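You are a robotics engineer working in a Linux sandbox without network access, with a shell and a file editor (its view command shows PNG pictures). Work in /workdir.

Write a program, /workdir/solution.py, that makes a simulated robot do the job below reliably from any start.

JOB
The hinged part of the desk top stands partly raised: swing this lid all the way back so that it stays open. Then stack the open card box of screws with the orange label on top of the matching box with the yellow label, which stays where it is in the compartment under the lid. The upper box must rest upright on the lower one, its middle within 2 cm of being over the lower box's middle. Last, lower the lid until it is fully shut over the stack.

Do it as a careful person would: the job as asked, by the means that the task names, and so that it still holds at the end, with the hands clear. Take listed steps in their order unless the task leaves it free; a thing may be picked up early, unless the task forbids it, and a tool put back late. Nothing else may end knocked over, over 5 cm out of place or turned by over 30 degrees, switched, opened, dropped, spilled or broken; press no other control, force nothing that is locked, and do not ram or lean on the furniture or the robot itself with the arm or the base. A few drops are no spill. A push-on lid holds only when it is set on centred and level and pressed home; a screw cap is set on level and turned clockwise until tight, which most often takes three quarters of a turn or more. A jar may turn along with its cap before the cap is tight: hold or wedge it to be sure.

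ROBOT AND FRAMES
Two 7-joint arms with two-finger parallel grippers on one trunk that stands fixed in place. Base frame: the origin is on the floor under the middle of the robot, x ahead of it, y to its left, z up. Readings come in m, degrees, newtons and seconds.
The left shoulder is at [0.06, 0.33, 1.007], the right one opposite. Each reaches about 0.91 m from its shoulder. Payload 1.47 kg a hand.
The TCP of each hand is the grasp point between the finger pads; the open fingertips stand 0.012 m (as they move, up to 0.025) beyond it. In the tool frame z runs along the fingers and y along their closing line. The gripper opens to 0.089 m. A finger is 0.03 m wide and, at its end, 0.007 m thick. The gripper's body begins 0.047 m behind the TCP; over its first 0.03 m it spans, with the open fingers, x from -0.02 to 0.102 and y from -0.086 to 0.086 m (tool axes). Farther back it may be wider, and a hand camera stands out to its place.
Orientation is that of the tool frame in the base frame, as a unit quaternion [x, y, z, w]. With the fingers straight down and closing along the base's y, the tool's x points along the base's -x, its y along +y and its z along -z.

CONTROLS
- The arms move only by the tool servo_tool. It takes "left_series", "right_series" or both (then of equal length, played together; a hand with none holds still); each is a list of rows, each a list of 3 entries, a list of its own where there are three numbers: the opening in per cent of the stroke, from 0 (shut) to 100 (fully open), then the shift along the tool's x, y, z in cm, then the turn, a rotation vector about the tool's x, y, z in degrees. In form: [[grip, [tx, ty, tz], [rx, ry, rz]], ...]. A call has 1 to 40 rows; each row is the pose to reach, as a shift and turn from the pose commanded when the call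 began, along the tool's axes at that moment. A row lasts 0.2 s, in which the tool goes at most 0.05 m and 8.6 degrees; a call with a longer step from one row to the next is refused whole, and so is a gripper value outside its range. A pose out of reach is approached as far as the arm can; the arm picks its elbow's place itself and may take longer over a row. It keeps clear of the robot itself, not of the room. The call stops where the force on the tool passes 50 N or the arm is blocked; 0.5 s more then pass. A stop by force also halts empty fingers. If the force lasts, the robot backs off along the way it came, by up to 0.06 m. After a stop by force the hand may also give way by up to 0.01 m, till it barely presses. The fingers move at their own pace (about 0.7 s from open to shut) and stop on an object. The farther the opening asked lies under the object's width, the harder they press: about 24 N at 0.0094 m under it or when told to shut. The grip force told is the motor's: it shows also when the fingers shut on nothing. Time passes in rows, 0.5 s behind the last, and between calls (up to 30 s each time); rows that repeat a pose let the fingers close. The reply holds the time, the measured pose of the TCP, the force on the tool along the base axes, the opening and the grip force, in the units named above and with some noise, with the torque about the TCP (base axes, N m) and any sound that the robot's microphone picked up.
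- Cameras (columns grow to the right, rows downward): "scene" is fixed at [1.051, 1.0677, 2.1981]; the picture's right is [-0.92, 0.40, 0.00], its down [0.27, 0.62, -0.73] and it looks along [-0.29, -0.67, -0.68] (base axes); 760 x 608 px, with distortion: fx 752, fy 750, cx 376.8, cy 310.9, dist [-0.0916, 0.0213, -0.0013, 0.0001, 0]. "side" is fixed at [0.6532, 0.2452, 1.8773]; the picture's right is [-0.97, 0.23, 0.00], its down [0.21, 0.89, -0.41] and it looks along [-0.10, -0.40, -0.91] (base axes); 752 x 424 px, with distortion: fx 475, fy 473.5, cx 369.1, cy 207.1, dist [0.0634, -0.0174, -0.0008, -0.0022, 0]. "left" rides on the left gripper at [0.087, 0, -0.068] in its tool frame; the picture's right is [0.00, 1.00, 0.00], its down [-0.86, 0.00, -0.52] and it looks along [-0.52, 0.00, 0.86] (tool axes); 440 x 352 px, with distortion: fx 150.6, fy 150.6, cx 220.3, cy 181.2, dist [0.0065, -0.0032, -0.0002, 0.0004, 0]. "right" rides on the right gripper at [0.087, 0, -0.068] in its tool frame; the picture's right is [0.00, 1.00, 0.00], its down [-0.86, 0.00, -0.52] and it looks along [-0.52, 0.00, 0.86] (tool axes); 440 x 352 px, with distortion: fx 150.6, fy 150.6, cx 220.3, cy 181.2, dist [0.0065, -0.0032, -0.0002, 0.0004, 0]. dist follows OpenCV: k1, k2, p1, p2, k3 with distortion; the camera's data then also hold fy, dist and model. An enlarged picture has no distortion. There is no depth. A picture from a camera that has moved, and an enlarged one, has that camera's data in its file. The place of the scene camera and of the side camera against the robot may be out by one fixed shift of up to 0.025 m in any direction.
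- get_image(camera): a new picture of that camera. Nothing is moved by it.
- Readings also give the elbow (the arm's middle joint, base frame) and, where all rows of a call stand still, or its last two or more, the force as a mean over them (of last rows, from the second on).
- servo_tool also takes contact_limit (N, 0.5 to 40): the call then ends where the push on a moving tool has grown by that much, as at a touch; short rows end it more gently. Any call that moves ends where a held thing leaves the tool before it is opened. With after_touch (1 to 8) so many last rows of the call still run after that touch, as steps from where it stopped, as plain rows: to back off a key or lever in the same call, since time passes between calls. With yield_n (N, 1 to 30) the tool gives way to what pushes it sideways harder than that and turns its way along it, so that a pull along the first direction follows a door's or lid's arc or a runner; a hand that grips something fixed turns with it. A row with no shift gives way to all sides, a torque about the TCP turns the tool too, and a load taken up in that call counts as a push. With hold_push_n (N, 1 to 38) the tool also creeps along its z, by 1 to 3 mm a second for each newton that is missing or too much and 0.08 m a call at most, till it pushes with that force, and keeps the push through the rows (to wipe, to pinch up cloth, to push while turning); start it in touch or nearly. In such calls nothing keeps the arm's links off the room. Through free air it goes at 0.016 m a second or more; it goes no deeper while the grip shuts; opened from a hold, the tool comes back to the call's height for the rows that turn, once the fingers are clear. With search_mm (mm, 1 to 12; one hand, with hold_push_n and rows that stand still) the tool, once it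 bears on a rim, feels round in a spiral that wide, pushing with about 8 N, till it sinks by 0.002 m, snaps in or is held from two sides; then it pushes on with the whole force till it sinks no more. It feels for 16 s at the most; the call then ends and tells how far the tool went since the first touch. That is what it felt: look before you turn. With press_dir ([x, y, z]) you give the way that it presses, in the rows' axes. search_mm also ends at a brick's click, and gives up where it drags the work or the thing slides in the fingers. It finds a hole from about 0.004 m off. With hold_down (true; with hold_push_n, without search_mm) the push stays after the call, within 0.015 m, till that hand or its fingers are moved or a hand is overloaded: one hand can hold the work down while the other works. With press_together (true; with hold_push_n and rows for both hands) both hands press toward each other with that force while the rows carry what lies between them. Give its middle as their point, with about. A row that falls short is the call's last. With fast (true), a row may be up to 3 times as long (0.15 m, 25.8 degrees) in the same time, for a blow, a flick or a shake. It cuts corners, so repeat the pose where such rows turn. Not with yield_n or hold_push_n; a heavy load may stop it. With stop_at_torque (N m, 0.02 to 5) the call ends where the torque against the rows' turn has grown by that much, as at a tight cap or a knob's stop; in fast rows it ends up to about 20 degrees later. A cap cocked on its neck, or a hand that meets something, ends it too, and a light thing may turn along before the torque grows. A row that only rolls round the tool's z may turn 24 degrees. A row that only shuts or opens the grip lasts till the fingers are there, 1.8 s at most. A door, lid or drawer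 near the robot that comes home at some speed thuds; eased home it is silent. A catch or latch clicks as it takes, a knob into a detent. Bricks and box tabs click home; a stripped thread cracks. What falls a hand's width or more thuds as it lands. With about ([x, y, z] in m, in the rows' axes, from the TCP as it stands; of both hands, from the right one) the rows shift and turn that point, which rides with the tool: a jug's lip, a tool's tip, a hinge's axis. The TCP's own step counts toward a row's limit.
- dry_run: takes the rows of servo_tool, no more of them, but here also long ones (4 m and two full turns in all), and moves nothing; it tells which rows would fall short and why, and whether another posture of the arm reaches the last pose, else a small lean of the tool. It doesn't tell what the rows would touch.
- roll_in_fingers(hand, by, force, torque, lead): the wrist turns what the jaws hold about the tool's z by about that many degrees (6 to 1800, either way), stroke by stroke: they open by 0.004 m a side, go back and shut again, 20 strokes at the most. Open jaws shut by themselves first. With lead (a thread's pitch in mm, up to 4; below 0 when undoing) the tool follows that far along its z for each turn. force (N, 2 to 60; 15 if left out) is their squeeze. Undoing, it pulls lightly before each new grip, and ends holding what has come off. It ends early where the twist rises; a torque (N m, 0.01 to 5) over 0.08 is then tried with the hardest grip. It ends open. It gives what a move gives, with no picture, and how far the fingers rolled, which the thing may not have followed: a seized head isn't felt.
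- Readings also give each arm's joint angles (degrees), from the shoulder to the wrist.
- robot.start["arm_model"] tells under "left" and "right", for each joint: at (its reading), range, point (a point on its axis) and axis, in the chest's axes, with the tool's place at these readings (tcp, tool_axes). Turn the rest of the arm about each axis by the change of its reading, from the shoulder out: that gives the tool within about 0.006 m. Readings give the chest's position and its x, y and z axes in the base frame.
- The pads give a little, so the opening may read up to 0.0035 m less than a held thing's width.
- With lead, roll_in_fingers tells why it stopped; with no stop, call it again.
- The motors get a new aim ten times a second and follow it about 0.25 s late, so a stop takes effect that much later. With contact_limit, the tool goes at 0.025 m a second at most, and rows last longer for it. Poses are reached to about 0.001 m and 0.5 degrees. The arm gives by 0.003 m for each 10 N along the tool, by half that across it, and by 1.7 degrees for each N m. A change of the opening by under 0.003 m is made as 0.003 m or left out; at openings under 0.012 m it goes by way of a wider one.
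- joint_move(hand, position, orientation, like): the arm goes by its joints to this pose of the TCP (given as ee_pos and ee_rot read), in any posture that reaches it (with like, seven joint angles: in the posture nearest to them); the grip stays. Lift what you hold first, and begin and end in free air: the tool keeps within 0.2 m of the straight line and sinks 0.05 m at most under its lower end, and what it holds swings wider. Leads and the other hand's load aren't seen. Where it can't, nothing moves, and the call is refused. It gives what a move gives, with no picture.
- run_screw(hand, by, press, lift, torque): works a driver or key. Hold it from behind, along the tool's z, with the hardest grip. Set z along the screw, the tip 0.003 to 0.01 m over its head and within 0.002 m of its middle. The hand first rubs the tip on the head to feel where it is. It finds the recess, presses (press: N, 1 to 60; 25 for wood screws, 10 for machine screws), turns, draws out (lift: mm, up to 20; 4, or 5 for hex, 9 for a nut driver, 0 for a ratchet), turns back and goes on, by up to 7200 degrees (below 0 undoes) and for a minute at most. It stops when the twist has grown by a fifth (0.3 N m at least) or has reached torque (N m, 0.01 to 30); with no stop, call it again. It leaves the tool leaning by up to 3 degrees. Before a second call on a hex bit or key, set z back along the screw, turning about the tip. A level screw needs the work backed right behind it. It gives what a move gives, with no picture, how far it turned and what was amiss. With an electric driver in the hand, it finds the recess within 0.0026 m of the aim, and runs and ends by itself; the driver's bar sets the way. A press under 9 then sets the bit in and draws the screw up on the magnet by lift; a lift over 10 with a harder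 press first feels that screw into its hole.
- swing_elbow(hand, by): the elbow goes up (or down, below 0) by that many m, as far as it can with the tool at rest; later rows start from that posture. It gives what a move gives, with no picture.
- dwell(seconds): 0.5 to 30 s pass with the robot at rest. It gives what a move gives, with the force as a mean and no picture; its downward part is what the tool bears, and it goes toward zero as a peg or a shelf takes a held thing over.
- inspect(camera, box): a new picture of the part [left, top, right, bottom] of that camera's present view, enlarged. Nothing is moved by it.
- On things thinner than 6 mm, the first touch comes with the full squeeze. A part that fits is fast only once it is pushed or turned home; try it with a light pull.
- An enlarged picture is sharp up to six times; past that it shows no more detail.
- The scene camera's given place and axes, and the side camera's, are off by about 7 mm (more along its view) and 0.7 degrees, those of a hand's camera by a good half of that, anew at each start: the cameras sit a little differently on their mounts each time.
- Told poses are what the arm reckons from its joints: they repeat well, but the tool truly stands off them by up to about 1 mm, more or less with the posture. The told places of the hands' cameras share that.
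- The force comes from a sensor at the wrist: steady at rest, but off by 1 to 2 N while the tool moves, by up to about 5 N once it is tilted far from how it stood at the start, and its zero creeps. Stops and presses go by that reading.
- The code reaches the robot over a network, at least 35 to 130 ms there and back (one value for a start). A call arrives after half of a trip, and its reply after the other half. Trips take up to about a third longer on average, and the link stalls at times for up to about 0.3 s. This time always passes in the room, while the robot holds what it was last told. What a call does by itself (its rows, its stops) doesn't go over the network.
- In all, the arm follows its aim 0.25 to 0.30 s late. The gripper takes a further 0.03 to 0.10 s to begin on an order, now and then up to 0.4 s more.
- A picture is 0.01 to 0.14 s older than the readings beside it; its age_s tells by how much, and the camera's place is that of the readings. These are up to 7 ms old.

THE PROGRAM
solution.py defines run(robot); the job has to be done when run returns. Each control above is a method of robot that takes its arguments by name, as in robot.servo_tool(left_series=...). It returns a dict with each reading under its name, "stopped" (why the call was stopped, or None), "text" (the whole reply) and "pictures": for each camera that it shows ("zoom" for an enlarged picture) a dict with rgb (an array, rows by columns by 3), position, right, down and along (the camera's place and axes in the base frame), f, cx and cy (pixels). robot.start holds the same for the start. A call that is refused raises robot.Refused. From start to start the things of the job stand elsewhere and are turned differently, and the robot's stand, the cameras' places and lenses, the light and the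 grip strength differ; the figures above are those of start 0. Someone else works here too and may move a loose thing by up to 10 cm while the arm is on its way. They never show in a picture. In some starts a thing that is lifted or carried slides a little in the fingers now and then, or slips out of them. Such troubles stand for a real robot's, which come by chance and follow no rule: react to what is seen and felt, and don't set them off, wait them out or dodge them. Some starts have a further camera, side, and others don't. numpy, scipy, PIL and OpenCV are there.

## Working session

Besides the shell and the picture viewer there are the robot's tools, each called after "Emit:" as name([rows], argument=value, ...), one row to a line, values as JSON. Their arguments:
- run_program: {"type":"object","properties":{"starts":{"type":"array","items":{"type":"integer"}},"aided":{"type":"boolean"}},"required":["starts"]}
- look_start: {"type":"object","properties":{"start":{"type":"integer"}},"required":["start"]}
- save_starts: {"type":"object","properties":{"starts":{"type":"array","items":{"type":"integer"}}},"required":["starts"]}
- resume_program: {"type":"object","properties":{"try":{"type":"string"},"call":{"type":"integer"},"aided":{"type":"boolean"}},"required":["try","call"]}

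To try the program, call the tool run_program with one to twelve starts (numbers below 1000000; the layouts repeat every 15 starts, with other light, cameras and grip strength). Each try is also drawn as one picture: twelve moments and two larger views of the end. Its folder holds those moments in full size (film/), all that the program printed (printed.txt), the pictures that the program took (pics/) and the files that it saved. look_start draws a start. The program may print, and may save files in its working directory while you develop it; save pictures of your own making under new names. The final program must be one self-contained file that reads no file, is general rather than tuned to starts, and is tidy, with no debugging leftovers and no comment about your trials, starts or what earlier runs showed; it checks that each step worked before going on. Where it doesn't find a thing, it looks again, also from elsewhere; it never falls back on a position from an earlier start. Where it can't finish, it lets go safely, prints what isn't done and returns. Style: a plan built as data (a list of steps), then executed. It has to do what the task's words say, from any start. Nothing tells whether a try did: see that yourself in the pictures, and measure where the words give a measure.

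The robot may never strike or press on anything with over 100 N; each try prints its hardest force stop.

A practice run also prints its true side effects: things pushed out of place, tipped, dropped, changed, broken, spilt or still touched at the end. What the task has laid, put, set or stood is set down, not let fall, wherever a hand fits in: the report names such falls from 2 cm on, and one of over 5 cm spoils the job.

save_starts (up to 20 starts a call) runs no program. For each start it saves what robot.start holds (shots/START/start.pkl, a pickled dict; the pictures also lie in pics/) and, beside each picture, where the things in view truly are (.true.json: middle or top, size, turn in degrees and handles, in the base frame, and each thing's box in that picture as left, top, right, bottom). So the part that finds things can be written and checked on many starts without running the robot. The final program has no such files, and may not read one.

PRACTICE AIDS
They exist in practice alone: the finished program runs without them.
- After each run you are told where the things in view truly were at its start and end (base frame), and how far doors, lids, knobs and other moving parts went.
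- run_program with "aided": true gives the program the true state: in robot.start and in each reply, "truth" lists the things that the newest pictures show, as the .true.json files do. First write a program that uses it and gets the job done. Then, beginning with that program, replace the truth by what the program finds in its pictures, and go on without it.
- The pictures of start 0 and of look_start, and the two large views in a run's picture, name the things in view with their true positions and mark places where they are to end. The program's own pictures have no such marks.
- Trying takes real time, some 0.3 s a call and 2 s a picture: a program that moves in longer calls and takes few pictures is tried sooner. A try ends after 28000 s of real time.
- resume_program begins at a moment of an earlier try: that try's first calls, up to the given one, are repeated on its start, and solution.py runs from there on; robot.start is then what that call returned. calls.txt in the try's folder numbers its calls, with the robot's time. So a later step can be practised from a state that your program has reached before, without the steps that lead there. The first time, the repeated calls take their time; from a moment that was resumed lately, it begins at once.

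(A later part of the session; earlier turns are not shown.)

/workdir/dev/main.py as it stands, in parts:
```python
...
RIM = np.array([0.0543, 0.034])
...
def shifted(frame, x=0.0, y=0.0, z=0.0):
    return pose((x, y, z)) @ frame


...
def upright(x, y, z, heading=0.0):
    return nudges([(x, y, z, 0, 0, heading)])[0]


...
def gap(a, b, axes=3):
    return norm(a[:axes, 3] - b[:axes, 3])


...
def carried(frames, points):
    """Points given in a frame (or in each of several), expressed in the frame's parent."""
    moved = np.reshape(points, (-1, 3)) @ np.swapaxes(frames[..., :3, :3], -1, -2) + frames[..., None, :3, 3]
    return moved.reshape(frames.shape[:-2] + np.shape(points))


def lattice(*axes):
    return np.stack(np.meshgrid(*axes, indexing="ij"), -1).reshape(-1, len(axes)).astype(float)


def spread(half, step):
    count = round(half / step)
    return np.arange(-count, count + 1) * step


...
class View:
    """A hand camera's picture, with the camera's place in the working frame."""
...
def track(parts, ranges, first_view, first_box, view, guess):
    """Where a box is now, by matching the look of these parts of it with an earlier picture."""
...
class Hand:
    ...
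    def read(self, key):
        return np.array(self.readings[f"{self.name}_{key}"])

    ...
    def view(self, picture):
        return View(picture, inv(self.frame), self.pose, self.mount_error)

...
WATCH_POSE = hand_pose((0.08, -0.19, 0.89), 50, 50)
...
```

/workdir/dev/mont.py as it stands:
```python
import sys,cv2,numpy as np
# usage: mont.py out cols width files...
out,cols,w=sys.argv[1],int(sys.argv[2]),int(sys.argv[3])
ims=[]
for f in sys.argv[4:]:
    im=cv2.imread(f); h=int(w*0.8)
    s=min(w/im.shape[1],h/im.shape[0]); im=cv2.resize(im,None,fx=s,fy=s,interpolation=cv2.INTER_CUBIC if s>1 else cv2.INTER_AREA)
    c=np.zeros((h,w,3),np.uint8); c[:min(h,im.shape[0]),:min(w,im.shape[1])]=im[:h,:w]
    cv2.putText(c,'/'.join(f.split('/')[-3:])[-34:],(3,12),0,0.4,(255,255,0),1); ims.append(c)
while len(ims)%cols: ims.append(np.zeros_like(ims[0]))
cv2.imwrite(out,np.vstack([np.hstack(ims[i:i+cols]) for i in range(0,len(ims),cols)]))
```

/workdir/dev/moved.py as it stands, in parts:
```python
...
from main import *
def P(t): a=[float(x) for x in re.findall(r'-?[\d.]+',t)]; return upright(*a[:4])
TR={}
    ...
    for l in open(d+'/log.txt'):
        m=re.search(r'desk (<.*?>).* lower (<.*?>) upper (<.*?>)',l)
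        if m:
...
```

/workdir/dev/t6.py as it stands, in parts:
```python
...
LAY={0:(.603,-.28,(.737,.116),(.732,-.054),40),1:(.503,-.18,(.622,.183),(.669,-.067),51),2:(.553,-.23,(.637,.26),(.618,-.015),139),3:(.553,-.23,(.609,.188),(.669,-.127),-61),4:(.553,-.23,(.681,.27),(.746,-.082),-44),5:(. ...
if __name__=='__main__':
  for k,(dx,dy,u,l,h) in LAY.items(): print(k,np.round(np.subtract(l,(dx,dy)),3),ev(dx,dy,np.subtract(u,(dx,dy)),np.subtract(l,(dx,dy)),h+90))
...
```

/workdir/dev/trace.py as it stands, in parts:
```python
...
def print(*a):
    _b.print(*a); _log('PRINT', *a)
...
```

Emit:
run_program(starts=[2020,2022,2023,2024])

```text
start 2020: the program ran to its end; ended at 158 s after 81 calls; force stops 0; side effects: none; picture: runs/020_start2020/film.png
truly, at the start (base frame, m): hinged desk lid middle [0.863, -0.18, 0.916], turned to 38.0 degrees (shut 0.0, open 80.0); box of hinge screws middle [0.645, 0.236, 0.772], turned -90.0 degrees; box of wood screws middle [0.819, -0.033, 0.622], turned 24.0 degrees
truly, at the end (base frame, m): hinged desk lid middle [0.8, -0.18, 0.729], turned to -0.0 degrees (shut 0.0, open 80.0); box of hinge screws middle [0.819, -0.033, 0.667], turned -115.0 degrees; box of wood screws middle [0.819, -0.033, 0.622], turned 24.0 degrees; steel dish middle [0.88, 0.4, 0.77], turned -90.0 degrees; sanding block middle [0.89, 0.23, 0.765], turned -85.0 degrees
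truly, parts that move: hinged desk lid turns from 0 (shut) to 80 (open) degrees: 38 at the start, -0 to 80 on the way, -0 at the end; lid stay tube turns from -5 (shut) to 60 (open) degrees: 14.8 at the start, 14.8 to 14.8 on the way, 14.8 at the end; lid stay rod slides from -5 (shut) to 160 (open) mm: 119.4 at the start, 119.4 to 119.4 on the way, 119.4 at the end
The boxes are stacked and the lid is shut.

start 2022: the program ran to its end; ended at 159 s after 81 calls; force stops 0; side effects: none; picture: runs/020_start2022/film.png
truly, at the start (base frame, m): hinged desk lid middle [0.763, -0.23, 0.916], turned to 38.0 degrees (shut 0.0, open 80.0); box of hinge screws middle [0.587, 0.269, 0.772], turned -90.0 degrees; box of wood screws middle [0.557, -0.034, 0.622], turned -162.0 degrees
truly, at the end (base frame, m): hinged desk lid middle [0.7, -0.23, 0.729], turned to -0.0 degrees (shut 0.0, open 80.0); box of hinge screws middle [0.555, -0.034, 0.667], turned -80.0 degrees; box of wood screws middle [0.557, -0.034, 0.622], turned -162.0 degrees; pencil middle [0.62, 0.405, 0.754], turned 3.0 degrees; steel dish middle [0.78, 0.35, 0.77], turned -90.0 degrees; sanding block middle [0.79, 0.18, 0.765], turned -85.0 degrees
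truly, parts that move: hinged desk lid turns from 0 (shut) to 80 (open) degrees: 38 at the start, -0 to 80 on the way, -0 at the end; lid stay tube turns from -5 (shut) to 60 (open) degrees: 14.8 at the start, -0.1 to 14.8 on the way, -0.1 at the end; lid stay rod slides from -5 (shut) to 160 (open) mm: 119.4 at the start, -0.1 to 119.4 on the way, -0.1 at the end
The boxes are stacked and the lid is shut.

start 2023: the program ran to its end; ended at 214 s after 119 calls; force stops 0; side effects: none; picture: runs/020_start2023/film.png
truly, at the start (base frame, m): hinged desk lid middle [0.763, -0.18, 0.916], turned to 38.0 degrees (shut 0.0, open 80.0); box of hinge screws middle [0.546, 0.224, 0.772], turned -90.0 degrees; box of wood screws middle [0.604, -0.065, 0.622], turned 78.0 degrees
truly, at the end (base frame, m): hinged desk lid middle [0.7, -0.18, 0.729], turned to -0.0 degrees (shut 0.0, open 80.0); box of hinge screws middle [0.604, -0.064, 0.667], turned -69.0 degrees; box of wood screws middle [0.604, -0.065, 0.622], turned 78.0 degrees; pencil middle [0.62, 0.455, 0.754], turned 3.0 degrees; cross screwdriver middle [0.63, 0.54, 0.765], turned -10.0 degrees; steel dish middle [0.78, 0.4, 0.77], turned -90.0 degrees; sanding block middle [0.79, 0.23, 0.765], turned -85.0 degrees
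truly, parts that move: hinged desk lid turns from 0 (shut) to 80 (open) degrees: 38 at the start, -0 to 80 on the way, -0 at the end; lid stay tube turns from -5 (shut) to 60 (open) degrees: 14.8 at the start, -0.1 to 14.8 on the way, -0.1 at the end; lid stay rod slides from -5 (shut) to 160 (open) mm: 119.4 at the start, -0.1 to 119.4 on the way, -0.1 at the end
Could not set it on the lower box: the box did not come down on the middle of the lower one.
The boxes are stacked and the lid is shut.

start 2024: the program ran to its end; ended at 167 s after 83 calls; force stops 0; side effects: none; picture: runs/020_start2024/film.png
truly, at the start (base frame, m): hinged desk lid middle [0.763, -0.28, 0.916], turned to 38.0 degrees (shut 0.0, open 80.0); box of hinge screws middle [0.575, 0.241, 0.772], turned -90.0 degrees; box of wood screws middle [0.698, -0.182, 0.622], turned 75.0 degrees
truly, at the end (base frame, m): hinged desk lid middle [0.7, -0.28, 0.729], turned to -0.0 degrees (shut 0.0, open 80.0); box of hinge screws middle [0.696, -0.182, 0.667], turned -135.0 degrees; box of wood screws middle [0.698, -0.182, 0.622], turned 75.0 degrees; pencil middle [0.62, 0.355, 0.754], turned 3.0 degrees; cross screwdriver middle [0.63, 0.44, 0.765], turned -10.0 degrees; steel dish middle [0.78, 0.3, 0.77], turned -90.0 degrees; wooden stick middle [0.56, 0.61, 0.752], turned -76.0 degrees; spare rocker switch middle [0.657, 0.6, 0.76], turned -65.0 degrees; wide heat-shrink sleeve middle [0.783, 0.482, 0.757], turned -92.0 degrees; wide heat-shrink sleeve middle [0.797, 0.478, 0.757], turned -90.0 degrees; sanding block middle [0.79, 0.13, 0.765], turned -85.0 degrees
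truly, parts that move: hinged desk lid turns from 0 (shut) to 80 (open) degrees: 38 at the start, -0 to 80 on the way, -0 at the end; lid stay tube turns from -5 (shut) to 60 (open) degrees: 14.4 at the start, -0.1 to 14.8 on the way, -0.1 at the end; lid stay rod slides from -5 (shut) to 160 (open) mm: 45 at the start, -0.1 to 119.4 on the way, -0.1 at the end
The boxes are stacked and the lid is shut.
```

```bash
cd /workdir && python dev/summ.py 'runs/020_*'; for d in runs/020_*; do echo $d; awk '/STEP swing the lid back/{f=1} /STEP watch/{f=0} f' $d/log.txt | cut -c1-260 | grep -E "n40|lid_angle|contact|touch"; done; echo; awk '/STEP pick up/{f=1} /STEP take the hands/{f=0} f' runs/020_start2023/log.txt | cut -c1-230
```

```text
020_start2020 cal  desk ['39.904'] lid [80.0, 36.0, 0.0] rim [0.98, 0.98, 0.92, 0.94] jaw [0.74, 0.95, 0.72, 0.75, 0.75] foot [0.95, 0.89] Fmax 18 ('0.0714', '10.6') []
020_start2022 cal  desk ['37.743'] lid [80.0, 35.5, 0.0] rim [1.0, 0.96, 0.85, 1.0] jaw [0.67, 0.96, 0.79, 0.8, 0.7] foot [0.97, 0.79] Fmax 17 ('0.0708', '11.2') []
020_start2023 cal  desk ['35.866'] lid [80.0, 36.0, 0.0] rim [0.94, 0.94, 0.7, 0.9, 0.74, 0.97] jaw [0.72, 0.97, 0.58, 0.57, 0.59, 0.91, 0.91, 0.94, 0.71, 0.96, 0.82, 0.79, 0.8] foot [0.95, 0.44, 0.95, 0.96, 0.51] Fmax 15 ('0.0716', '15.5') ['Could not set it on the lower box: the box did not come down on the middle of the lower one.']
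020_start2024 cal  desk ['34.158'] lid [80.0, 35.5, 0.0] rim [0.88, 0.95, 0.77, 0.93] jaw [0.56, 0.95, 0.65, 0.59, 0.58] foot [0.95, 0.8] Fmax 17 ('0.0713', '13.3') []
4 ('swing the lid back', 'stopped in row # (right hand): the force on the tool changed by as much as was asked; the commanded pose now')
4 ('set it on the lower box', 'stopped in row # (left hand): the force on the tool changed by as much as was asked; the commanded pose now l')
4 ('ease the lid shut', 'stopped in row # (right hand): the force on the tool changed by as much as was asked; the commanded pose now')
3 ('ease the lid shut', 'stopped in row # (right hand): the force on the tool changed by as much as was asked; the commanded pose now l')
1 ('set it on the lower box', 'stopped in row # (left hand): the force on the tool changed by as much as was asked; the commanded pose now li')
1 ('get clear', 'stopped in row # (left hand): the force on the tool changed by as much as was asked; the commanded pose now l')
runs/020_start2020
   13 servo r 39.8 n40 p [0.9049, -0.2986, 1.2224] F [1.4, 0.9, -5.1] w 0.0 22.8 q [10, 44, -15, 50, -86, 17, -83] stopped in row 23 (right hand): the force on the tool changed by as much as was asked; the commanded pose now 
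  * lid_angle  -> 80.000 [0.1s]
runs/020_start2022
   13 servo r 40.2 n40 p [0.8041, -0.2201, 1.2224] F [0.3, -0.9, -4.5] w 0.0 22.4 q [-1, 21, 18, 84, -114, 38, -68] stopped in row 24 (right hand): the force on the tool changed by as much as was asked; the commanded pose now 
  * lid_angle  -> 80.000 [0.1s]
runs/020_start2023
   13 servo r 40.6 n40 p [0.8011, -0.2196, 1.2239] F [1.6, 0.7, -4.8] w 0.0 22.0 q [5, 20, 12, 84, -112, 36, -67] stopped in row 25 (right hand): the force on the tool changed by as much as was asked; the commanded pose now 
  * lid_angle  -> 80.000 [0.1s]
runs/020_start2024
   13 servo r 40.2 n40 p [0.8003, -0.2243, 1.2225] F [1.8, 0.2, -3.3] w 0.0 23.2 q [6, 20, 9, 85, -113, 36, -66] stopped in row 22 (right hand): the force on the tool changed by as much as was asked; the commanded pose now 
  * lid_angle  -> 80.000 [0.1s]

STEP pick up the upper box
  * choose_grasp  -> (<0.0464 0.4026 0.7500 h1.0 t0.0>, <0.0000 0.0000 0.0313 h0.0 t165.0>) [0.3s]
   27 servo l 66.5 n4 p [0.5465, 0.2274, 0.8695] F [-0.2, 0.4, 0.2] w 0.0887 0.1 q [-17, 6, 30, 133, -14, 28, 26] 
   28 servo l 67.7 n3 p [0.5467, 0.2271, 0.846] F [0.1, 0.2, 0.5] w 0.0887 0.2 q [-17, 9, 29, 134, -18, 24, 28] 
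   29 get_image {'camera': 'left'}
   30 inspect {'camera': 'left', 'box': [111, 121, 323, 292]}
    fit <0.0464 0.4026 0.7500 h1.0 t0.0> <0.0456 0.4026 0.7500 h-1.0 t0.0> [0.7, 0.7] card 0.72 steel 0.16 True
   31 servo l 69.3 n2 p [0.5455, 0.2265, 0.837] F [0.1, 0.3, 0.0] w 0.0887 0.0 q [-17, 10, 28, 135, -19, 23, 26] 
   32 servo l 72.3 n12 p [0.5463, 0.227, 0.7814] F [-0.1, 0.3, 0.2] w 0.0887 0.0 q [-12, 19, 22, 134, -35, 16, 40] 
   33 get_image {'camera': 'left'}
  * track_between_jaws  -> (<0.0445 0.4023 0.7474 h-1.0 t0.5>, 0.721) [0.7s]
   34 servo l 74.7 n4 p [0.5462, 0.227, 0.7819] F [-0.9, 0.6, 3.7] w 0.0712 15.0 q [-12, 19, 22, 134, -35, 16, 40] 
   35 get_image {'camera': 'left'}
   36 servo l 76.2 n4 p [0.5464, 0.2272, 0.8009] F [0.2, 0.3, -0.5] w 0.0712 14.4 q [-15, 16, 25, 134, -30, 18, 36] 
   37 get_image {'camera': 'left'}
  * track_between_jaws  -> (<0.0458 0.4031 0.7689 h-0.7 t0.2>, 0.968) [0.7s]
  => True desk <0.5020 -0.1760 0.0000 h0.2 t0.0> angle 80.000 lower <0.1030 0.1133 0.6000 h-12.0 t0.0> upper <0.0456 0.4026 0.7500 h-1.0 t0.0> seat None
STEP carry it over the lower box
   38 servo l 78.3 n3 p [0.5464, 0.2268, 0.8216] F [0.4, 0.3, -0.4] w 0.0712 14.7 q [-17, 13, 28, 134, -25, 21, 32] 
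   39 servo l 82.1 n16 p [0.6042, -0.0628, 0.8214] F [0.1, 0.2, -0.4] w 0.0712 14.7 q [7, 45, 36, 90, -34, 40, 10] 
   40 get_image {'camera': 'left'}
  * track_between_jaws  -> (<0.1013 0.1142 0.7875 h-45.2 t0.8>, 0.583) [0.6s]
   41 get_image {'camera': 'right'}
   42 inspect {'camera': 'right', 'box': [108, 103, 199, 175]}
  * track_foot  -> (<0.1030 0.1133 0.6000 h-12.0 t0.0>, 0.950) [0.1s]
  => True desk <0.5020 -0.1760 0.0000 h0.2 t0.0> angle 80.000 lower <0.1030 0.1133 0.6000 h-12.0 t0.0> upper <0.0456 0.4026 0.7500 h-1.0 t0.0> seat <0.1030 0.1133 0.6450 h-45.0 t0.0>
STEP set it on the lower box
   43 servo l 85.7 n9 p [0.606, -0.0631, 0.7088] F [-0.5, 0.7, -0.1] w 0.0712 14.5 q [11, 57, 29, 88, -42, 29, 15] 
   44 get_image {'camera': 'left'}
  * track_between_jaws  -> (<0.1034 0.1136 0.6749 h-45.1 t0.2>, 0.571) [0.7s]
   45 servo l 87.7 n3 p [0.6051, -0.0633, 0.6945] F [0.4, 0.5, -0.7] w 0.0712 14.7 q [11, 59, 28, 87, -42, 28, 15] 
   46 servo l 90.3 n14 p [0.606, -0.063, 0.6767] F [0.4, -0.3, 0.1] w 0.0712 14.9 q [12, 61, 27, 86, -42, 27, 15] stopped in row 10 (left hand): the force on the tool changed by as much as was asked; the commanded pose now l
   47 get_image {'camera': 'left'}
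  * track_between_jaws  -> (<0.1034 0.1124 0.6447 h-45.1 t0.8>, 0.590) [0.8s]
  * lower_onto  -> <0.1034 0.1124 0.6447 h-45.1 t0.8> [1.5s]
   48 get_image {'camera': 'right'}
   49 inspect {'camera': 'right', 'box': [108, 103, 199, 175]}
  * track_foot  -> (<0.0733 0.1197 0.6000 h-12.0 t0.0>, 0.441) [0.1s]
PRINT Could not set it on the lower box: the box did not come down on the middle of the lower one.
  => False desk <0.5020 -0.1760 0.0000 h0.2 t0.0> angle 80.000 lower <0.1030 0.1133 0.6000 h-12.0 t0.0> upper <0.0456 0.4026 0.7500 h-1.0 t0.0> seat <0.1030 0.1133 0.6450 h-45.0 t0.0>
STEP get clear
   50 servo l 94.4 n11 p [0.6058, -0.0635, 0.8225] F [0.0, 0.2, -0.5] w 0.0712 14.8 q [6, 45, 36, 90, -34, 39, 10] 
   51 servo l 98.2 n16 p [0.5447, 0.2274, 0.8228] F [0.1, 0.1, -0.8] w 0.0712 14.4 q [-16, 12, 26, 136, -26, 18, 32] 
   52 get_image {'camera': 'left'}
  * track_between_jaws  -> (<0.0445 0.4029 0.7911 h-0.9 t0.4>, 0.912) [0.8s]
   53 servo l 100.1 n2 p [0.5463, 0.2271, 0.8119] F [0.2, 0.2, -0.6] w 0.0712 14.2 q [-14, 14, 25, 136, -29, 17, 34] 
   54 get_image {'camera': 'left'}
  * track_between_jaws  -> (<0.0465 0.4030 0.7802 h-1.0 t0.9>, 0.910) [0.8s]
   55 servo l 102.5 n4 p [0.5454, 0.2267, 0.7961] F [0.0, 0.4, -0.7] w 0.0712 15.4 q [-13, 16, 23, 135, -31, 17, 36] 
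   56 servo l 105.1 n14 p [0.5465, 0.2267, 0.7821] F [-0.3, 0.3, 0.3] w 0.0712 14.4 q [-11, 19, 20, 134, -34, 15, 39] stopped in row 10 (left hand): the force on the tool changed by as much as was asked; the commanded pose now l
   57 get_image {'camera': 'left'}
  * track_between_jaws  -> (<0.0461 0.4023 0.7504 h-1.0 t0.6>, 0.936) [0.8s]
  * lower_onto  -> <0.0461 0.4023 0.7504 h-1.0 t0.6> [1.6s]
   58 servo l 107.6 n4 p [0.5465, 0.2267, 0.7821] F [0.1, 0.3, 0.3] w 0.0825 0.1 q [-11, 19, 20, 134, -34, 15, 39] 
   59 servo l 110.0 n9 p [0.546, 0.2273, 0.9321] F [0.2, 0.4, -0.1] w 0.0825 0.1 q [-18, -2, 31, 130, -4, 37, 15] 
  => True desk <0.5020 -0.1760 0.0000 h0.2 t0.0> angle 80.000 lower <0.1030 0.1133 0.6000 h-12.0 t0.0> upper <0.0456 0.4026 0.7500 h-1.0 t0.0> seat <0.1030 0.1133 0.6450 h-45.0 t0.0>
STEP find the lower box
   60 get_image {'camera': 'right'}
   61 inspect {'camera': 'right', 'box': [108, 103, 199, 175]}
  * track_foot  -> (<0.1030 0.1133 0.6000 h-12.0 t0.0>, 0.954) [0.1s]
  => True desk <0.5020 -0.1760 0.0000 h0.2 t0.0> angle 80.000 lower <0.1030 0.1133 0.6000 h-12.0 t0.0> upper <0.0456 0.4026 0.7500 h-1.0 t0.0> seat <0.1030 0.1133 0.6450 h-45.0 t0.0>
STEP find the upper box
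   62 servo l 111.6 n3 p [0.5506, 0.265, 0.9802] F [-0.2, 0.6, 0.4] w 0.0884 0.0 q [-19, -12, 27, 136, 4, 30, 7] 
   63 get_image {'camera': 'left'}
   64 inspect {'camera': 'left', 'box': [181, 148, 292, 237]}
    fit <0.0482 0.4054 0.7500 h-0.5 t0.0> <0.0475 0.4043 0.7500 h0.5 t0.0> [0.9, 0.9] card 0.76 steel 0.23 True
  => True desk <0.5020 -0.1760 0.0000 h0.2 t0.0> angle 80.000 lower <0.1030 0.1133 0.6000 h-12.0 t0.0> upper <0.0475 0.4043 0.7500 h0.5 t0.0> seat <0.1030 0.1133 0.6450 h-45.0 t0.0>
STEP pick up the upper box
  * choose_grasp  -> (<0.0475 0.4043 0.7500 h0.5 t0.0>, <0.0000 0.0000 0.0313 h0.0 t165.0>) [0.3s]
   65 servo l 120.7 n4 p [0.5474, 0.2282, 0.8689] F [-0.2, 0.6, 0.4] w 0.0884 0.1 q [-18, 6, 31, 133, -14, 28, 24] 
   66 servo l 122.0 n3 p [0.5465, 0.228, 0.8461] F [-0.1, 0.4, 0.3] w 0.0884 0.0 q [-18, 9, 29, 134, -18, 24, 27] 
   67 get_image {'camera': 'left'}
   68 inspect {'camera': 'left', 'box': [111, 120, 323, 290]}
    fit <0.0475 0.4043 0.7500 h0.5 t0.0> <0.0464 0.4042 0.7500 h-1.5 t0.0> [0.74, 0.74] card 0.70 steel 0.17 True
   69 servo l 123.5 n2 p [0.5475, 0.229, 0.8372] F [0.2, 0.6, 0.4] w 0.0884 0.1 q [-18, 10, 29, 134, -19, 23, 26] 
   70 servo l 126.5 n12 p [0.5465, 0.2289, 0.7815] F [0.0, 0.3, 0.4] w 0.0884 0.1 q [-14, 19, 23, 134, -34, 16, 37] 
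   71 get_image {'camera': 'left'}
  * track_between_jaws  -> (<0.0456 0.4039 0.7478 h-1.5 t0.0>, 0.714) [0.7s]
   72 servo l 129.0 n4 p [0.5467, 0.2288, 0.7814] F [0.4, 0.1, 0.2] w 0.0716 15.6 q [-14, 19, 23, 134, -34, 16, 37] 
   73 get_image {'camera': 'left'}
   74 servo l 130.5 n4 p [0.5461, 0.2287, 0.8006] F [0.3, 0.2, -0.4] w 0.0716 16.2 q [-16, 16, 26, 134, -29, 19, 33] 
   75 get_image {'camera': 'left'}
  * track_between_jaws  -> (<0.0456 0.4046 0.7697 h-1.9 t0.4>, 0.963) [0.7s]
  => True desk <0.5020 -0.1760 0.0000 h0.2 t0.0> angle 80.000 lower <0.1030 0.1133 0.6000 h-12.0 t0.0> upper <0.0464 0.4042 0.7500 h-1.5 t0.0> seat <0.1030 0.1133 0.6450 h-45.0 t0.0>
STEP carry it over the lower box
   76 servo l 132.6 n3 p [0.5463, 0.2284, 0.8208] F [-0.1, 0.6, -0.7] w 0.0716 15.8 q [-18, 13, 29, 134, -24, 21, 29] 
   77 servo l 136.4 n16 p [0.6052, -0.0613, 0.8217] F [-0.7, 0.4, -0.9] w 0.0716 15.5 q [24, 45, 21, 81, -35, 53, 80] 
   78 get_image {'camera': 'left'}
  * track_between_jaws  -> (<0.1036 0.1137 0.7897 h19.9 t0.2>, 0.824) [0.7s]
   79 get_image {'camera': 'right'}
   80 inspect {'camera': 'right', 'box': [108, 103, 199, 175]}
  * track_foot  -> (<0.1030 0.1133 0.6000 h-12.0 t0.0>, 0.956) [0.1s]
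  => True desk <0.5020 -0.1760 0.0000 h0.2 t0.0> angle 80.000 lower <0.1030 0.1133 0.6000 h-12.0 t0.0> upper <0.0464 0.4042 0.7500 h-1.5 t0.0> seat <0.1030 0.1133 0.6450 h20.0 t0.0>
STEP set it on the lower box
   81 servo l 139.9 n9 p [0.6051, -0.0615, 0.7066] F [0.0, 0.3, -0.5] w 0.0716 15.8 q [27, 57, 16, 80, -39, 42, 84] 
   82 get_image {'camera': 'left'}
  * track_between_jaws  -> (<0.1044 0.1143 0.6746 h19.9 t0.2>, 0.786) [1.1s]
   83 servo l 142.3 n3 p [0.6035, -0.0631, 0.6915] F [0.0, 0.1, -0.6] w 0.0716 16.1 q [27, 59, 17, 78, -41, 43, 85] 
   84 servo l 145.1 n14 p [0.6041, -0.0626, 0.6759] F [0.8, 0.1, 1.0] w 0.0716 16.6 q [27, 61, 16, 77, -42, 42, 86] stopped in row 11 (left hand): the force on the tool changed by as much as was asked; the commanded pose now l
   85 get_image {'camera': 'left'}
  * track_between_jaws  -> (<0.1027 0.1135 0.6443 h20.0 t0.2>, 0.800) [0.8s]
  * lower_onto  -> <0.1027 0.1135 0.6443 h20.0 t0.2> [1.9s]
   86 get_image {'camera': 'right'}
   87 inspect {'camera': 'right', 'box': [108, 103, 199, 175]}
  * track_foot  -> (<0.1033 0.1129 0.6000 h-12.0 t0.0>, 0.509) [0.1s]
   88 servo l 148.0 n4 p [0.6042, -0.0626, 0.676] F [0.6, 0.2, 0.9] w 0.0816 0.1 q [27, 61, 16, 77, -42, 42, 86] 
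   89 servo l 150.4 n9 p [0.6037, -0.0627, 0.8263] F [0.0, 0.4, 0.0] w 0.0816 0.0 q [25, 45, 20, 80, -34, 54, 79] 
  => True desk <0.5020 -0.1760 0.0000 h0.2 t0.0> angle 80.000 lower <0.1030 0.1133 0.6000 h-12.0 t0.0> upper <0.1030 0.1133 0.6450 h20.0 t0.0> seat <0.1030 0.1133 0.6450 h20.0 t0.0>
STEP confirm the stack
   90 get_image {'camera': 'left'}
   91 inspect {'camera': 'left', 'box': [149, 126, 287, 236]}
    fit <0.1030 0.1133 0.6450 h20.0 t0.0> <0.1030 0.1154 0.6450 h21.0 t0.0> [0.97, 0.97] card 0.80 steel 0.21 True
  => True desk <0.5020 -0.1760 0.0000 h0.2 t0.0> angle 80.000 lower <0.1030 0.1133 0.6000 h-12.0 t0.0> upper <0.1030 0.1154 0.6450 h21.0 t0.0> seat <0.1030 0.1133 0.6450 h20.0 t0.0>
```

View /workdir/runs/020_start2023/film.png

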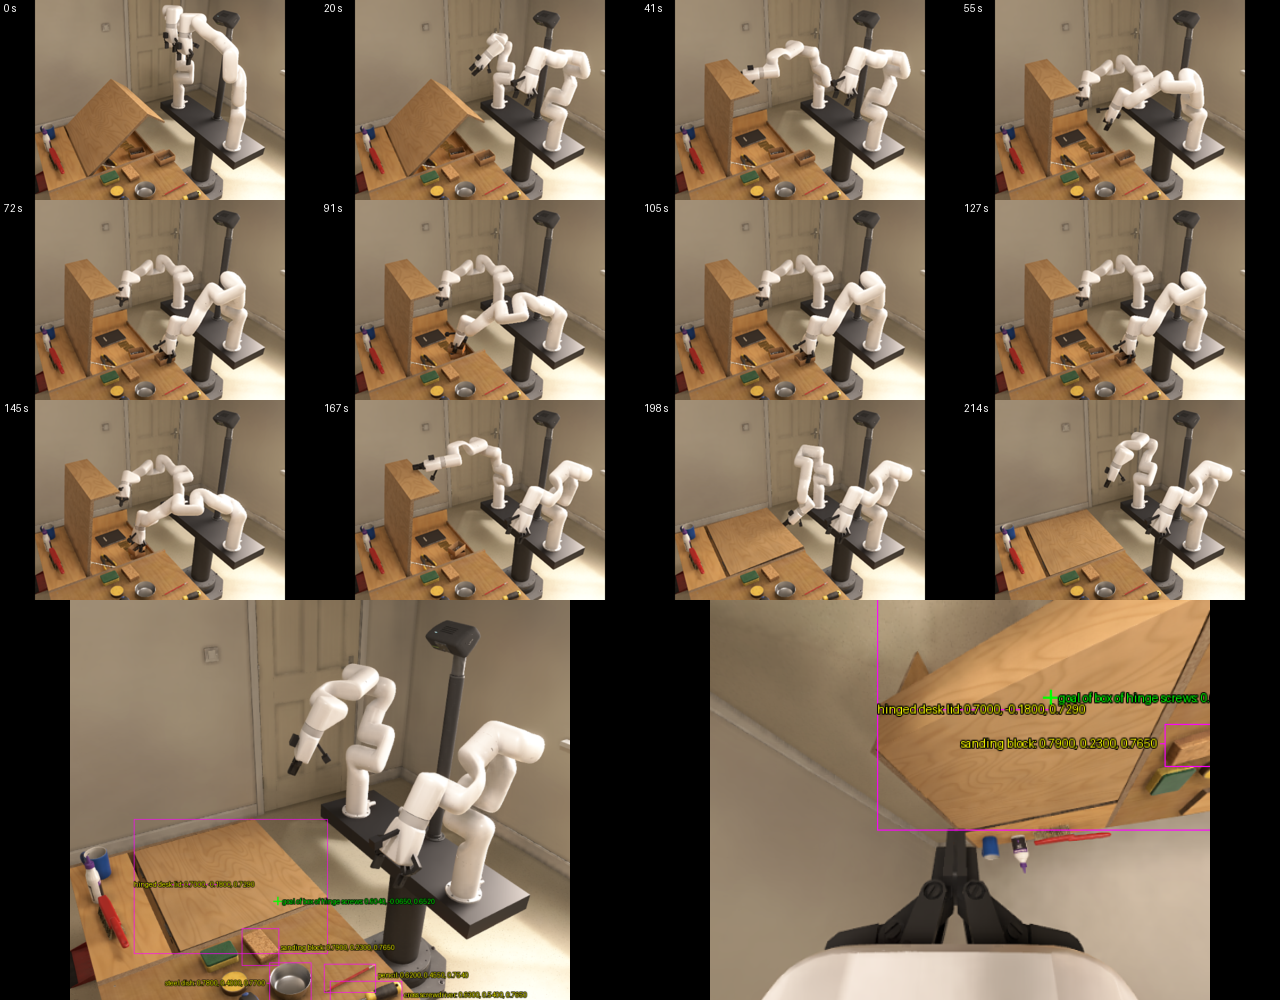

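```bash
cd /workdir && ls runs/020_start2023/pics | grep -i zoom | grep png; python dev/mont.py /tmp/m.png 3 520 $(ls runs/020_start2023/pics/*zoom*.png | grep -E "/0(2[0-6]|42|49|61|80|87)_"); ls runs/020_start2023/pics/*zoom*.png | grep -E "/0(2[0-6]|42|49|61|80|87)_"; grep -h "track_foot" runs/0{0,1,2}*/log.txt 2>/dev/null | wc -l
```

```text
027_zoom.png
030_zoom.png
033_zoom.png
038_zoom.png
052_zoom.png
061_zoom.png
075_zoom.png
079_zoom.png
084_zoom.png
098_zoom.png
106_zoom.png
110_zoom.png
runs/020_start2023/pics/027_zoom.png
runs/020_start2023/pics/030_zoom.png
runs/020_start2023/pics/033_zoom.png
runs/020_start2023/pics/038_zoom.png
runs/020_start2023/pics/052_zoom.png
runs/020_start2023/pics/061_zoom.png
runs/020_start2023/pics/075_zoom.png
runs/020_start2023/pics/079_zoom.png
runs/020_start2023/pics/084_zoom.png
runs/020_start2023/pics/098_zoom.png
runs/020_start2023/pics/106_zoom.png
runs/020_start2023/pics/110_zoom.png
115
```

View /tmp/m.png

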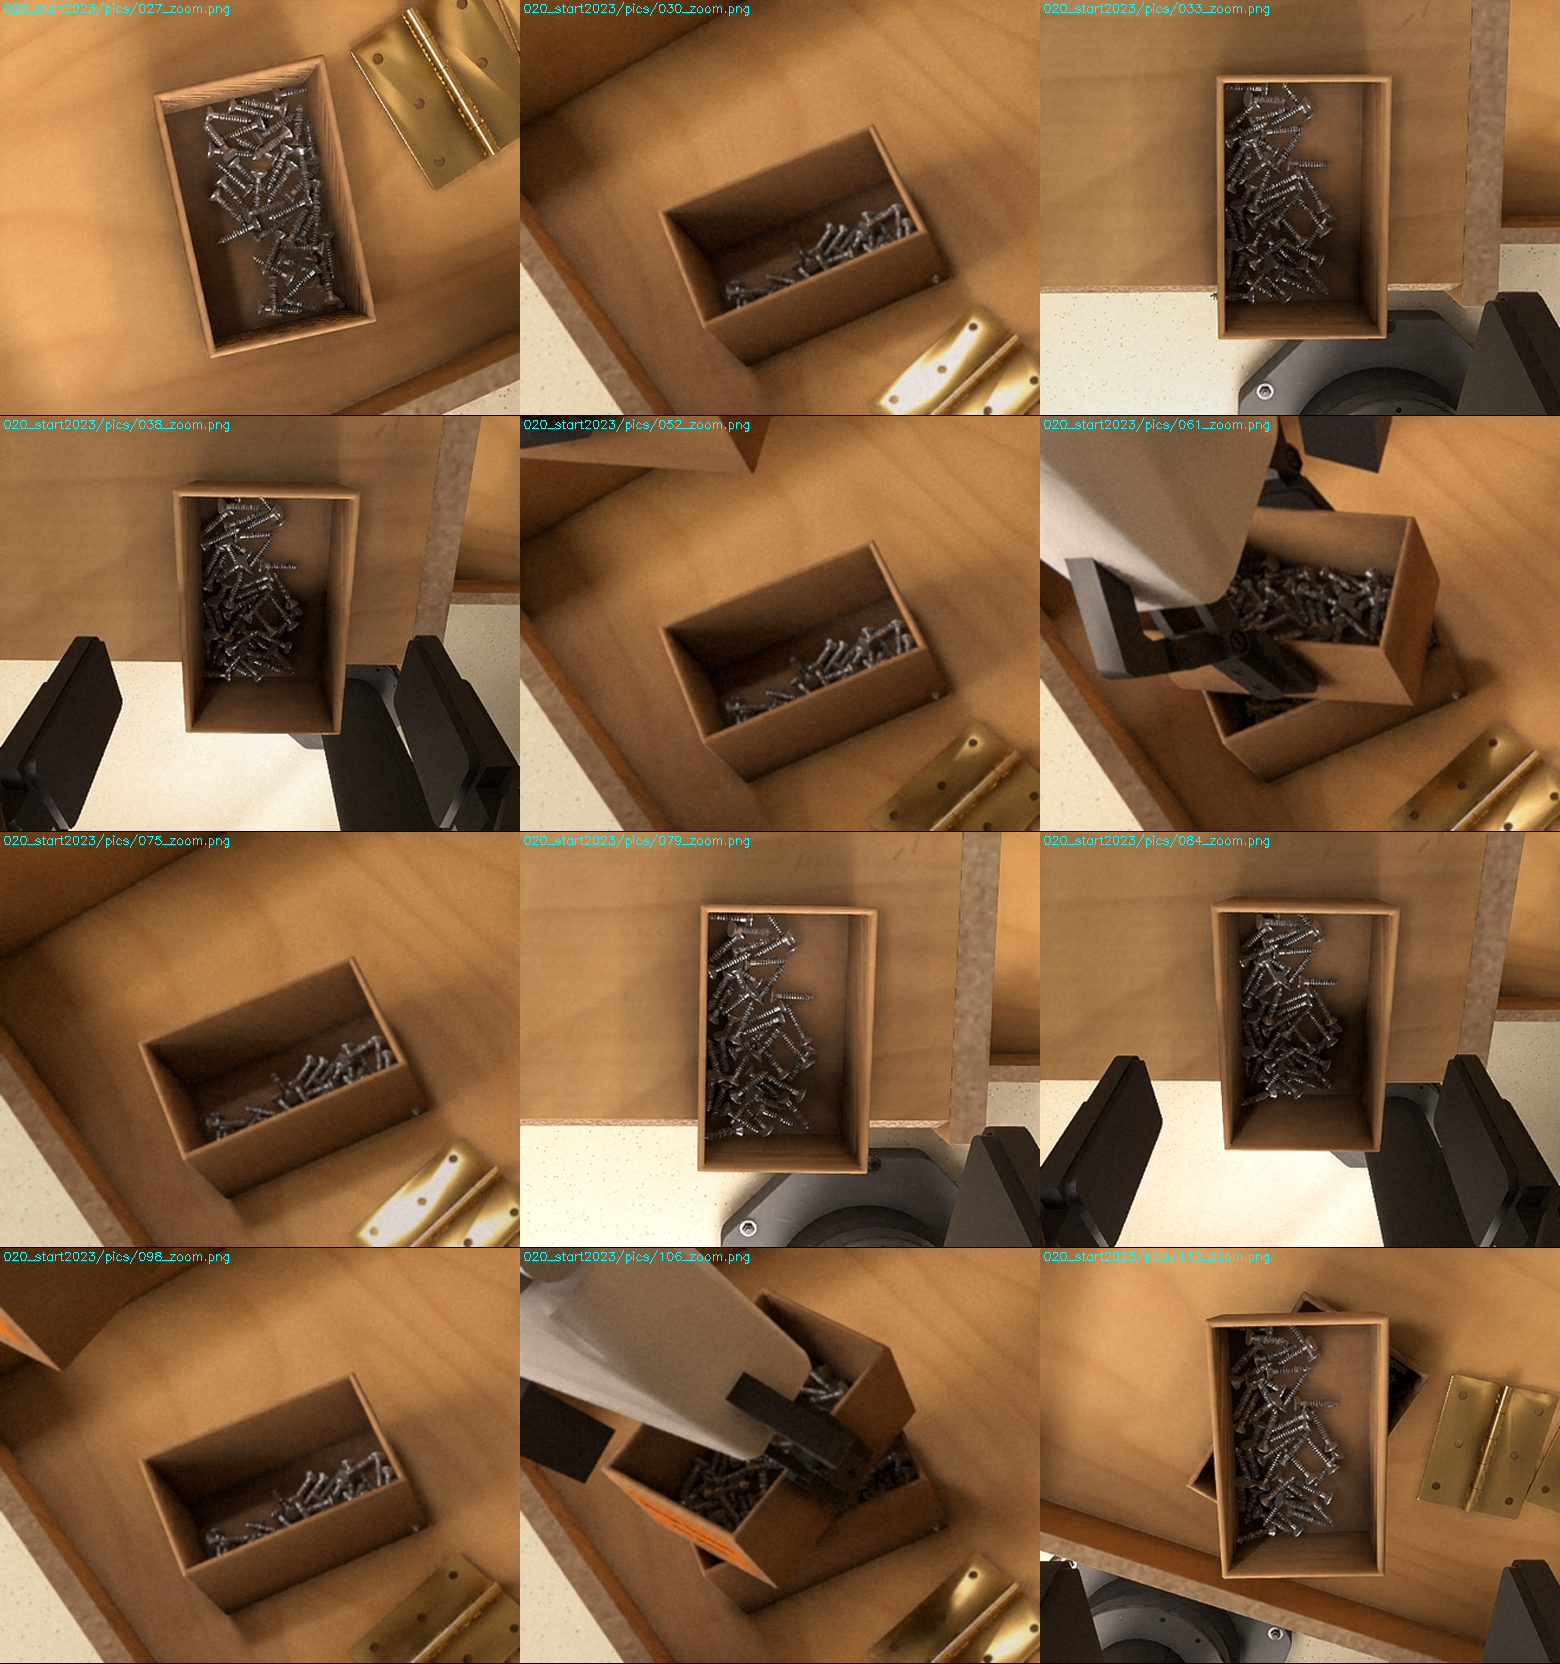

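```bash
cd /workdir && ls dev; cat runs/020_start2023/pics/061_zoom.json; echo; ls runs/020_start2023/pics | head -80 | tr '\n' ' '; ls dev/*foot* 2>/dev/null && cat dev/*foot*.py | head -80
```

```text
__pycache__
base.py
common.py
ds.py
e1.py
e2.py
e3.py
e4.py
e5.py
fault.json
faults.py
final_v2.py
fitm.py
main.py
main_v1.py
mk.sh
mkf.sh
mont.py
moved.py
plan0.py
sheet.py
summ.py
t2.py
t3.py
t4.py
t5.py
t6.py
tbox.py
tbox2.py
tdesk.py
tlid.py
toff.py
trace.py
util.py
vis.py
wire.py
{"position": [0.5837, -0.3619, 0.9994], "right": [0.7661, -0.6428, 0.0056], "down": [-0.6068, -0.7259, -0.3241], "along": [0.2124, 0.2448, -0.946], "f": 729.3, "cx": 542.9, "cy": 379.2, "age_s": 0.024}
000_left.json 000_left.png 000_right.json 000_right.png 000_scene.json 000_scene.png 000_side.json 000_side.png 001_left.json 001_left.png 002_right.json 002_right.png 007_left.json 007_left.png 008_right.json 008_right.png 011_right.json 011_right.png 021_right.json 021_right.png 026_left.json 026_left.png 027_zoom.json 027_zoom.png 029_right.json 029_right.png 030_zoom.json 030_zoom.png 032_left.json 032_left.png 033_zoom.json 033_zoom.png 037_left.json 037_left.png 038_zoom.json 038_zoom.png 042_left.json 042_left.png 044_left.json 044_left.png 046_left.json 046_left.png 050_left.json 050_left.png 051_right.json 051_right.png 052_zoom.json 052_zoom.png 055_left.json 055_left.png 058_left.json 058_left.png 059_right.json 059_right.png 061_zoom.json 061_zoom.png 065_left.json 065_left.png 067_left.json 067_left.png 071_left.json 071_left.png 074_right.json 074_right.png 075_zoom.json 075_zoom.png 078_left.json 078_left.png 079_zoom.json 079_zoom.png 083_left.json 083_left.png 084_zoom.json 084_zoom.png 088_left.json 088_left.png 090_left.json 090_left.png 092_left.json 092_left.png 
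```

```bash
cd /workdir && cat > dev/tfoot.py <<'EOF'
import sys, glob, re, json, pickle
sys.path.insert(0, 'dev')
import numpy as np, cv2
from main import *
def load(p):
    j = json.load(open(p[:-4] + '.json')); j['rgb'] = cv2.imread(p)[..., ::-1]; return j
def parse(s):
    v = [float(x) for x in re.findall(r'-?[\d.]+', s)]; return upright(*v[:4])
def cases():
    for d in sorted(glob.glob('runs/*')):
        try: L = open(d + '/log.txt').read().split('\n')
        except Exception: continue
        if not any('track_foot' in l for l in L): continue
        zooms = sorted(glob.glob(d + '/pics/*_zoom.png'))
        insp = [i for i, l in enumerate(L) if ' inspect ' in l]
        if len(insp) != len(zooms): continue
        desk = parse(re.findall(r'desk (<.*?>)', [l for l in L if '=>' in l][-1])[0])
        first = None; step = None
        for i, l in enumerate(L):
            if l.startswith('STEP'): step = l[5:]
            if i in insp and "'right'" in l:
                lower = parse(re.findall(r'lower (<.*?>)', next(x for x in L[i:] if '=>' in x))[0])
                v = View(load(zooms[insp.index(i)]), inv(desk), WATCH_POSE, np.zeros(3))
                if 'track_foot' not in L[i + 1]: first = (v, lower)
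                elif first: yield d, step, first[0], first[1], v
def foot(first_view, box, view, guess, r):
    foot = lattice(*[spread(half + 0.01, 0.002) for half in RIM], [0])
    near_half = foot[foot @ carried(inv(box), view.origin) > 0]
    return track([near_half], (r, r, 0, 0, 0, 0), first_view, box, view, guess)
if __name__ == '__main__':
    rng = np.random.default_rng(0); out = []
    for d, step, v0, box, v in cases():
        b, m = foot(v0, box, v, box, 0.03); b1, m1 = foot(v0, box, v, box, 0.003)
        sims = []
        if step.startswith('set'):
            for dist in (0.015, 0.02, 0.03, 0.05, 0.08):
                for a in rng.uniform(0, 6.28, 4):
                    g = shifted(box, dist * np.cos(a), dist * np.sin(a))
                    try:
                        sb, sm = foot(v0, box, v, g, 0.03); sb1, sm1 = foot(v0, box, v, g, 0.003)
                        sims.append((dist, gap(sb, g), sm, gap(sb1, g), sm1))
                    except Trouble: pass
        out.append((d, step, gap(b, box), m, gap(b1, box), m1, sims))
        if step.startswith('set') or gap(b, box) > 0.004: print(d[5:], step[:6], 'global %.3f %.2f  local %.3f %.2f' % (gap(b, box), m, gap(b1, box), m1), flush=True)
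    pickle.dump(out, open('/tmp/foot.pkl', 'wb'))
EOF
time python dev/tfoot.py
```

```text
010_start106 set it global 0.001 0.74  local 0.001 0.74
010_start107 set it global 0.001 0.61  local 0.001 0.61
010_start108 set it global 0.000 0.72  local 0.000 0.72
010_start109 set it global 0.000 0.72  local 0.000 0.72
010_start110 set it global 0.000 0.84  local 0.000 0.84
010_start111 set it global 0.000 0.79  local 0.000 0.79
010_start112 set it global 0.001 0.56  local 0.001 0.56
010_start112 confir global 0.004 0.50  local 0.004 0.50
010_start113 set it global 0.001 0.47  local 0.001 0.47
011_start114 set it global 0.000 0.67  local 0.000 0.67
011_start115 set it global 0.000 0.83  local 0.000 0.83
011_start116 set it global 0.000 0.66  local 0.000 0.66
011_start117 set it global 0.000 0.71  local 0.000 0.71
011_start118 set it global 0.000 0.46  local 0.000 0.46
011_start119 set it global 0.000 0.82  local 0.000 0.82
011_start120 set it global 0.000 0.89  local 0.000 0.89
011_start121 set it global 0.000 0.74  local 0.000 0.74
011_start122 set it global 0.000 0.65  local 0.000 0.65
011_start123 set it global 0.000 0.74  local 0.000 0.74
012_start124 set it global 0.001 0.69  local 0.001 0.69
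013_start125 set it global 0.001 0.51  local 0.001 0.51
013_start126 set it global 0.001 0.51  local 0.001 0.51
013_start127 carry  global 0.026 0.09  local 0.002 0.07
013_start127 find t global 0.035 0.15  local 0.003 0.06
013_start127 set it global 0.000 0.81  local 0.000 0.81
013_start128 set it global 0.000 0.75  local 0.000 0.75
013_start129 set it global 0.002 0.75  local 0.002 0.75
013_start130 set it global 0.000 0.89  local 0.000 0.89
013_start131 carry  global 0.015 0.83  local 0.004 0.47
013_start131 find t global 0.015 0.85  local 0.003 0.48
013_start131 set it global 0.000 0.70  local 0.000 0.70
013_start132 find t global 0.004 0.48  local 0.004 0.48
013_start132 set it global 0.001 0.69  local 0.001 0.69
013_start133 set it global 0.001 0.43  local 0.001 0.43
013_start134 set it global 0.001 0.58  local 0.001 0.58
014_start135 set it global 0.000 0.80  local 0.000 0.80
014_start135 set it global 0.001 0.82  local 0.001 0.82
014_start137 set it global 0.001 0.31  local 0.001 0.31
014_start137 set it global 0.001 0.62  local 0.001 0.62
014_start139 set it global 0.000 0.90  local 0.000 0.90
014_start143 set it global 0.000 0.76  local 0.000 0.76
014_start143 set it global 0.001 0.63  local 0.001 0.63
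014_start144 find t global 0.004 0.39  local 0.004 0.39
014_start144 find t global 0.004 0.40  local 0.004 0.40
014_start144 set it global 0.003 0.55  local 0.003 0.55
014_start148 set it global 0.000 0.69  local 0.000 0.69
015_start145 set it global 0.001 0.83  local 0.001 0.83
015_start149 set it global 0.001 0.62  local 0.001 0.62
015_start150 set it global 0.000 0.84  local 0.000 0.84
017_start2020 set it global 0.000 0.92  local 0.000 0.92
020_start2020 set it global 0.001 0.92  local 0.001 0.92
020_start2022 set it global 0.000 0.79  local 0.000 0.79
020_start2023 set it global 0.001 0.44  local 0.001 0.44
020_start2023 set it global 0.001 0.52  local 0.001 0.52
020_start2024 set it global 0.001 0.85  local 0.001 0.85
real	2m9.148s
user	3m48.852s
sys	0m7.177s
```

```bash
cd /workdir && python - <<'EOF'
import pickle, numpy as np
out=pickle.load(open('/tmp/foot.pkl','rb'))
S=np.array([s for o in out for s in o[6]])
print(len(S))
for dist in np.unique(S[:,0]):
    s=S[S[:,0]==dist]
    cur=((s[:,2]>0.25)&(s[:,1]<0.007)).mean()
    print(dist,len(s),'missed now %.3f'%cur, *['margin %.2f: %.3f'%(m,((s[:,4]>0.25)&(s[:,4]>s[:,2]-m)&(s[:,3]<0.007)).mean()) for m in (0.03,0.06,0.1,0.15)])
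EOF
```

```text
940
0.015 188 missed now 0.000 margin 0.03: 0.005 margin 0.06: 0.005 margin 0.10: 0.021 margin 0.15: 0.027
0.02 188 missed now 0.000 margin 0.03: 0.000 margin 0.06: 0.000 margin 0.10: 0.000 margin 0.15: 0.000
0.03 188 missed now 0.000 margin 0.03: 0.000 margin 0.06: 0.005 margin 0.10: 0.005 margin 0.15: 0.005
0.05 188 missed now 0.005 margin 0.03: 0.011 margin 0.06: 0.021 margin 0.10: 0.027 margin 0.15: 0.027
0.08 188 missed now 0.000 margin 0.03: 0.000 margin 0.06: 0.000 margin 0.10: 0.000 margin 0.15: 0.000
```

```bash
cd /workdir && cp dev/main.py solution.py && cp dev/main.py dev/final_v3.py && python - <<'EOF'
import ast,re
s=open('solution.py').read()
t=ast.parse(s)
names=[n.name for n in ast.walk(t) if isinstance(n,(ast.FunctionDef,ast.ClassDef))]+[x.id for n in t.body if isinstance(n,ast.Assign) for tt in n.targets for x in ast.walk(tt) if isinstance(x,ast.Name)]
print('used once:',[n for n in names if len(re.findall(r'\b'+n+r'\b',s))<2])
print('suspicious:',re.findall(r'open\(|truth|pickle|imwrite|log\.txt|trial|start\d+',s))
print(max(map(len,s.split('\n'))), len(s.split('\n')))
EOF
python -c "import solution"; md5sum solution.py
```

```text
used once: ['run', 'HEEL', 'INNER_KNEE', 'INNER_HEEL']
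suspicious: []
120 877
d0f9fdc2f76aaa4092ad259cb1797d59  solution.py
```

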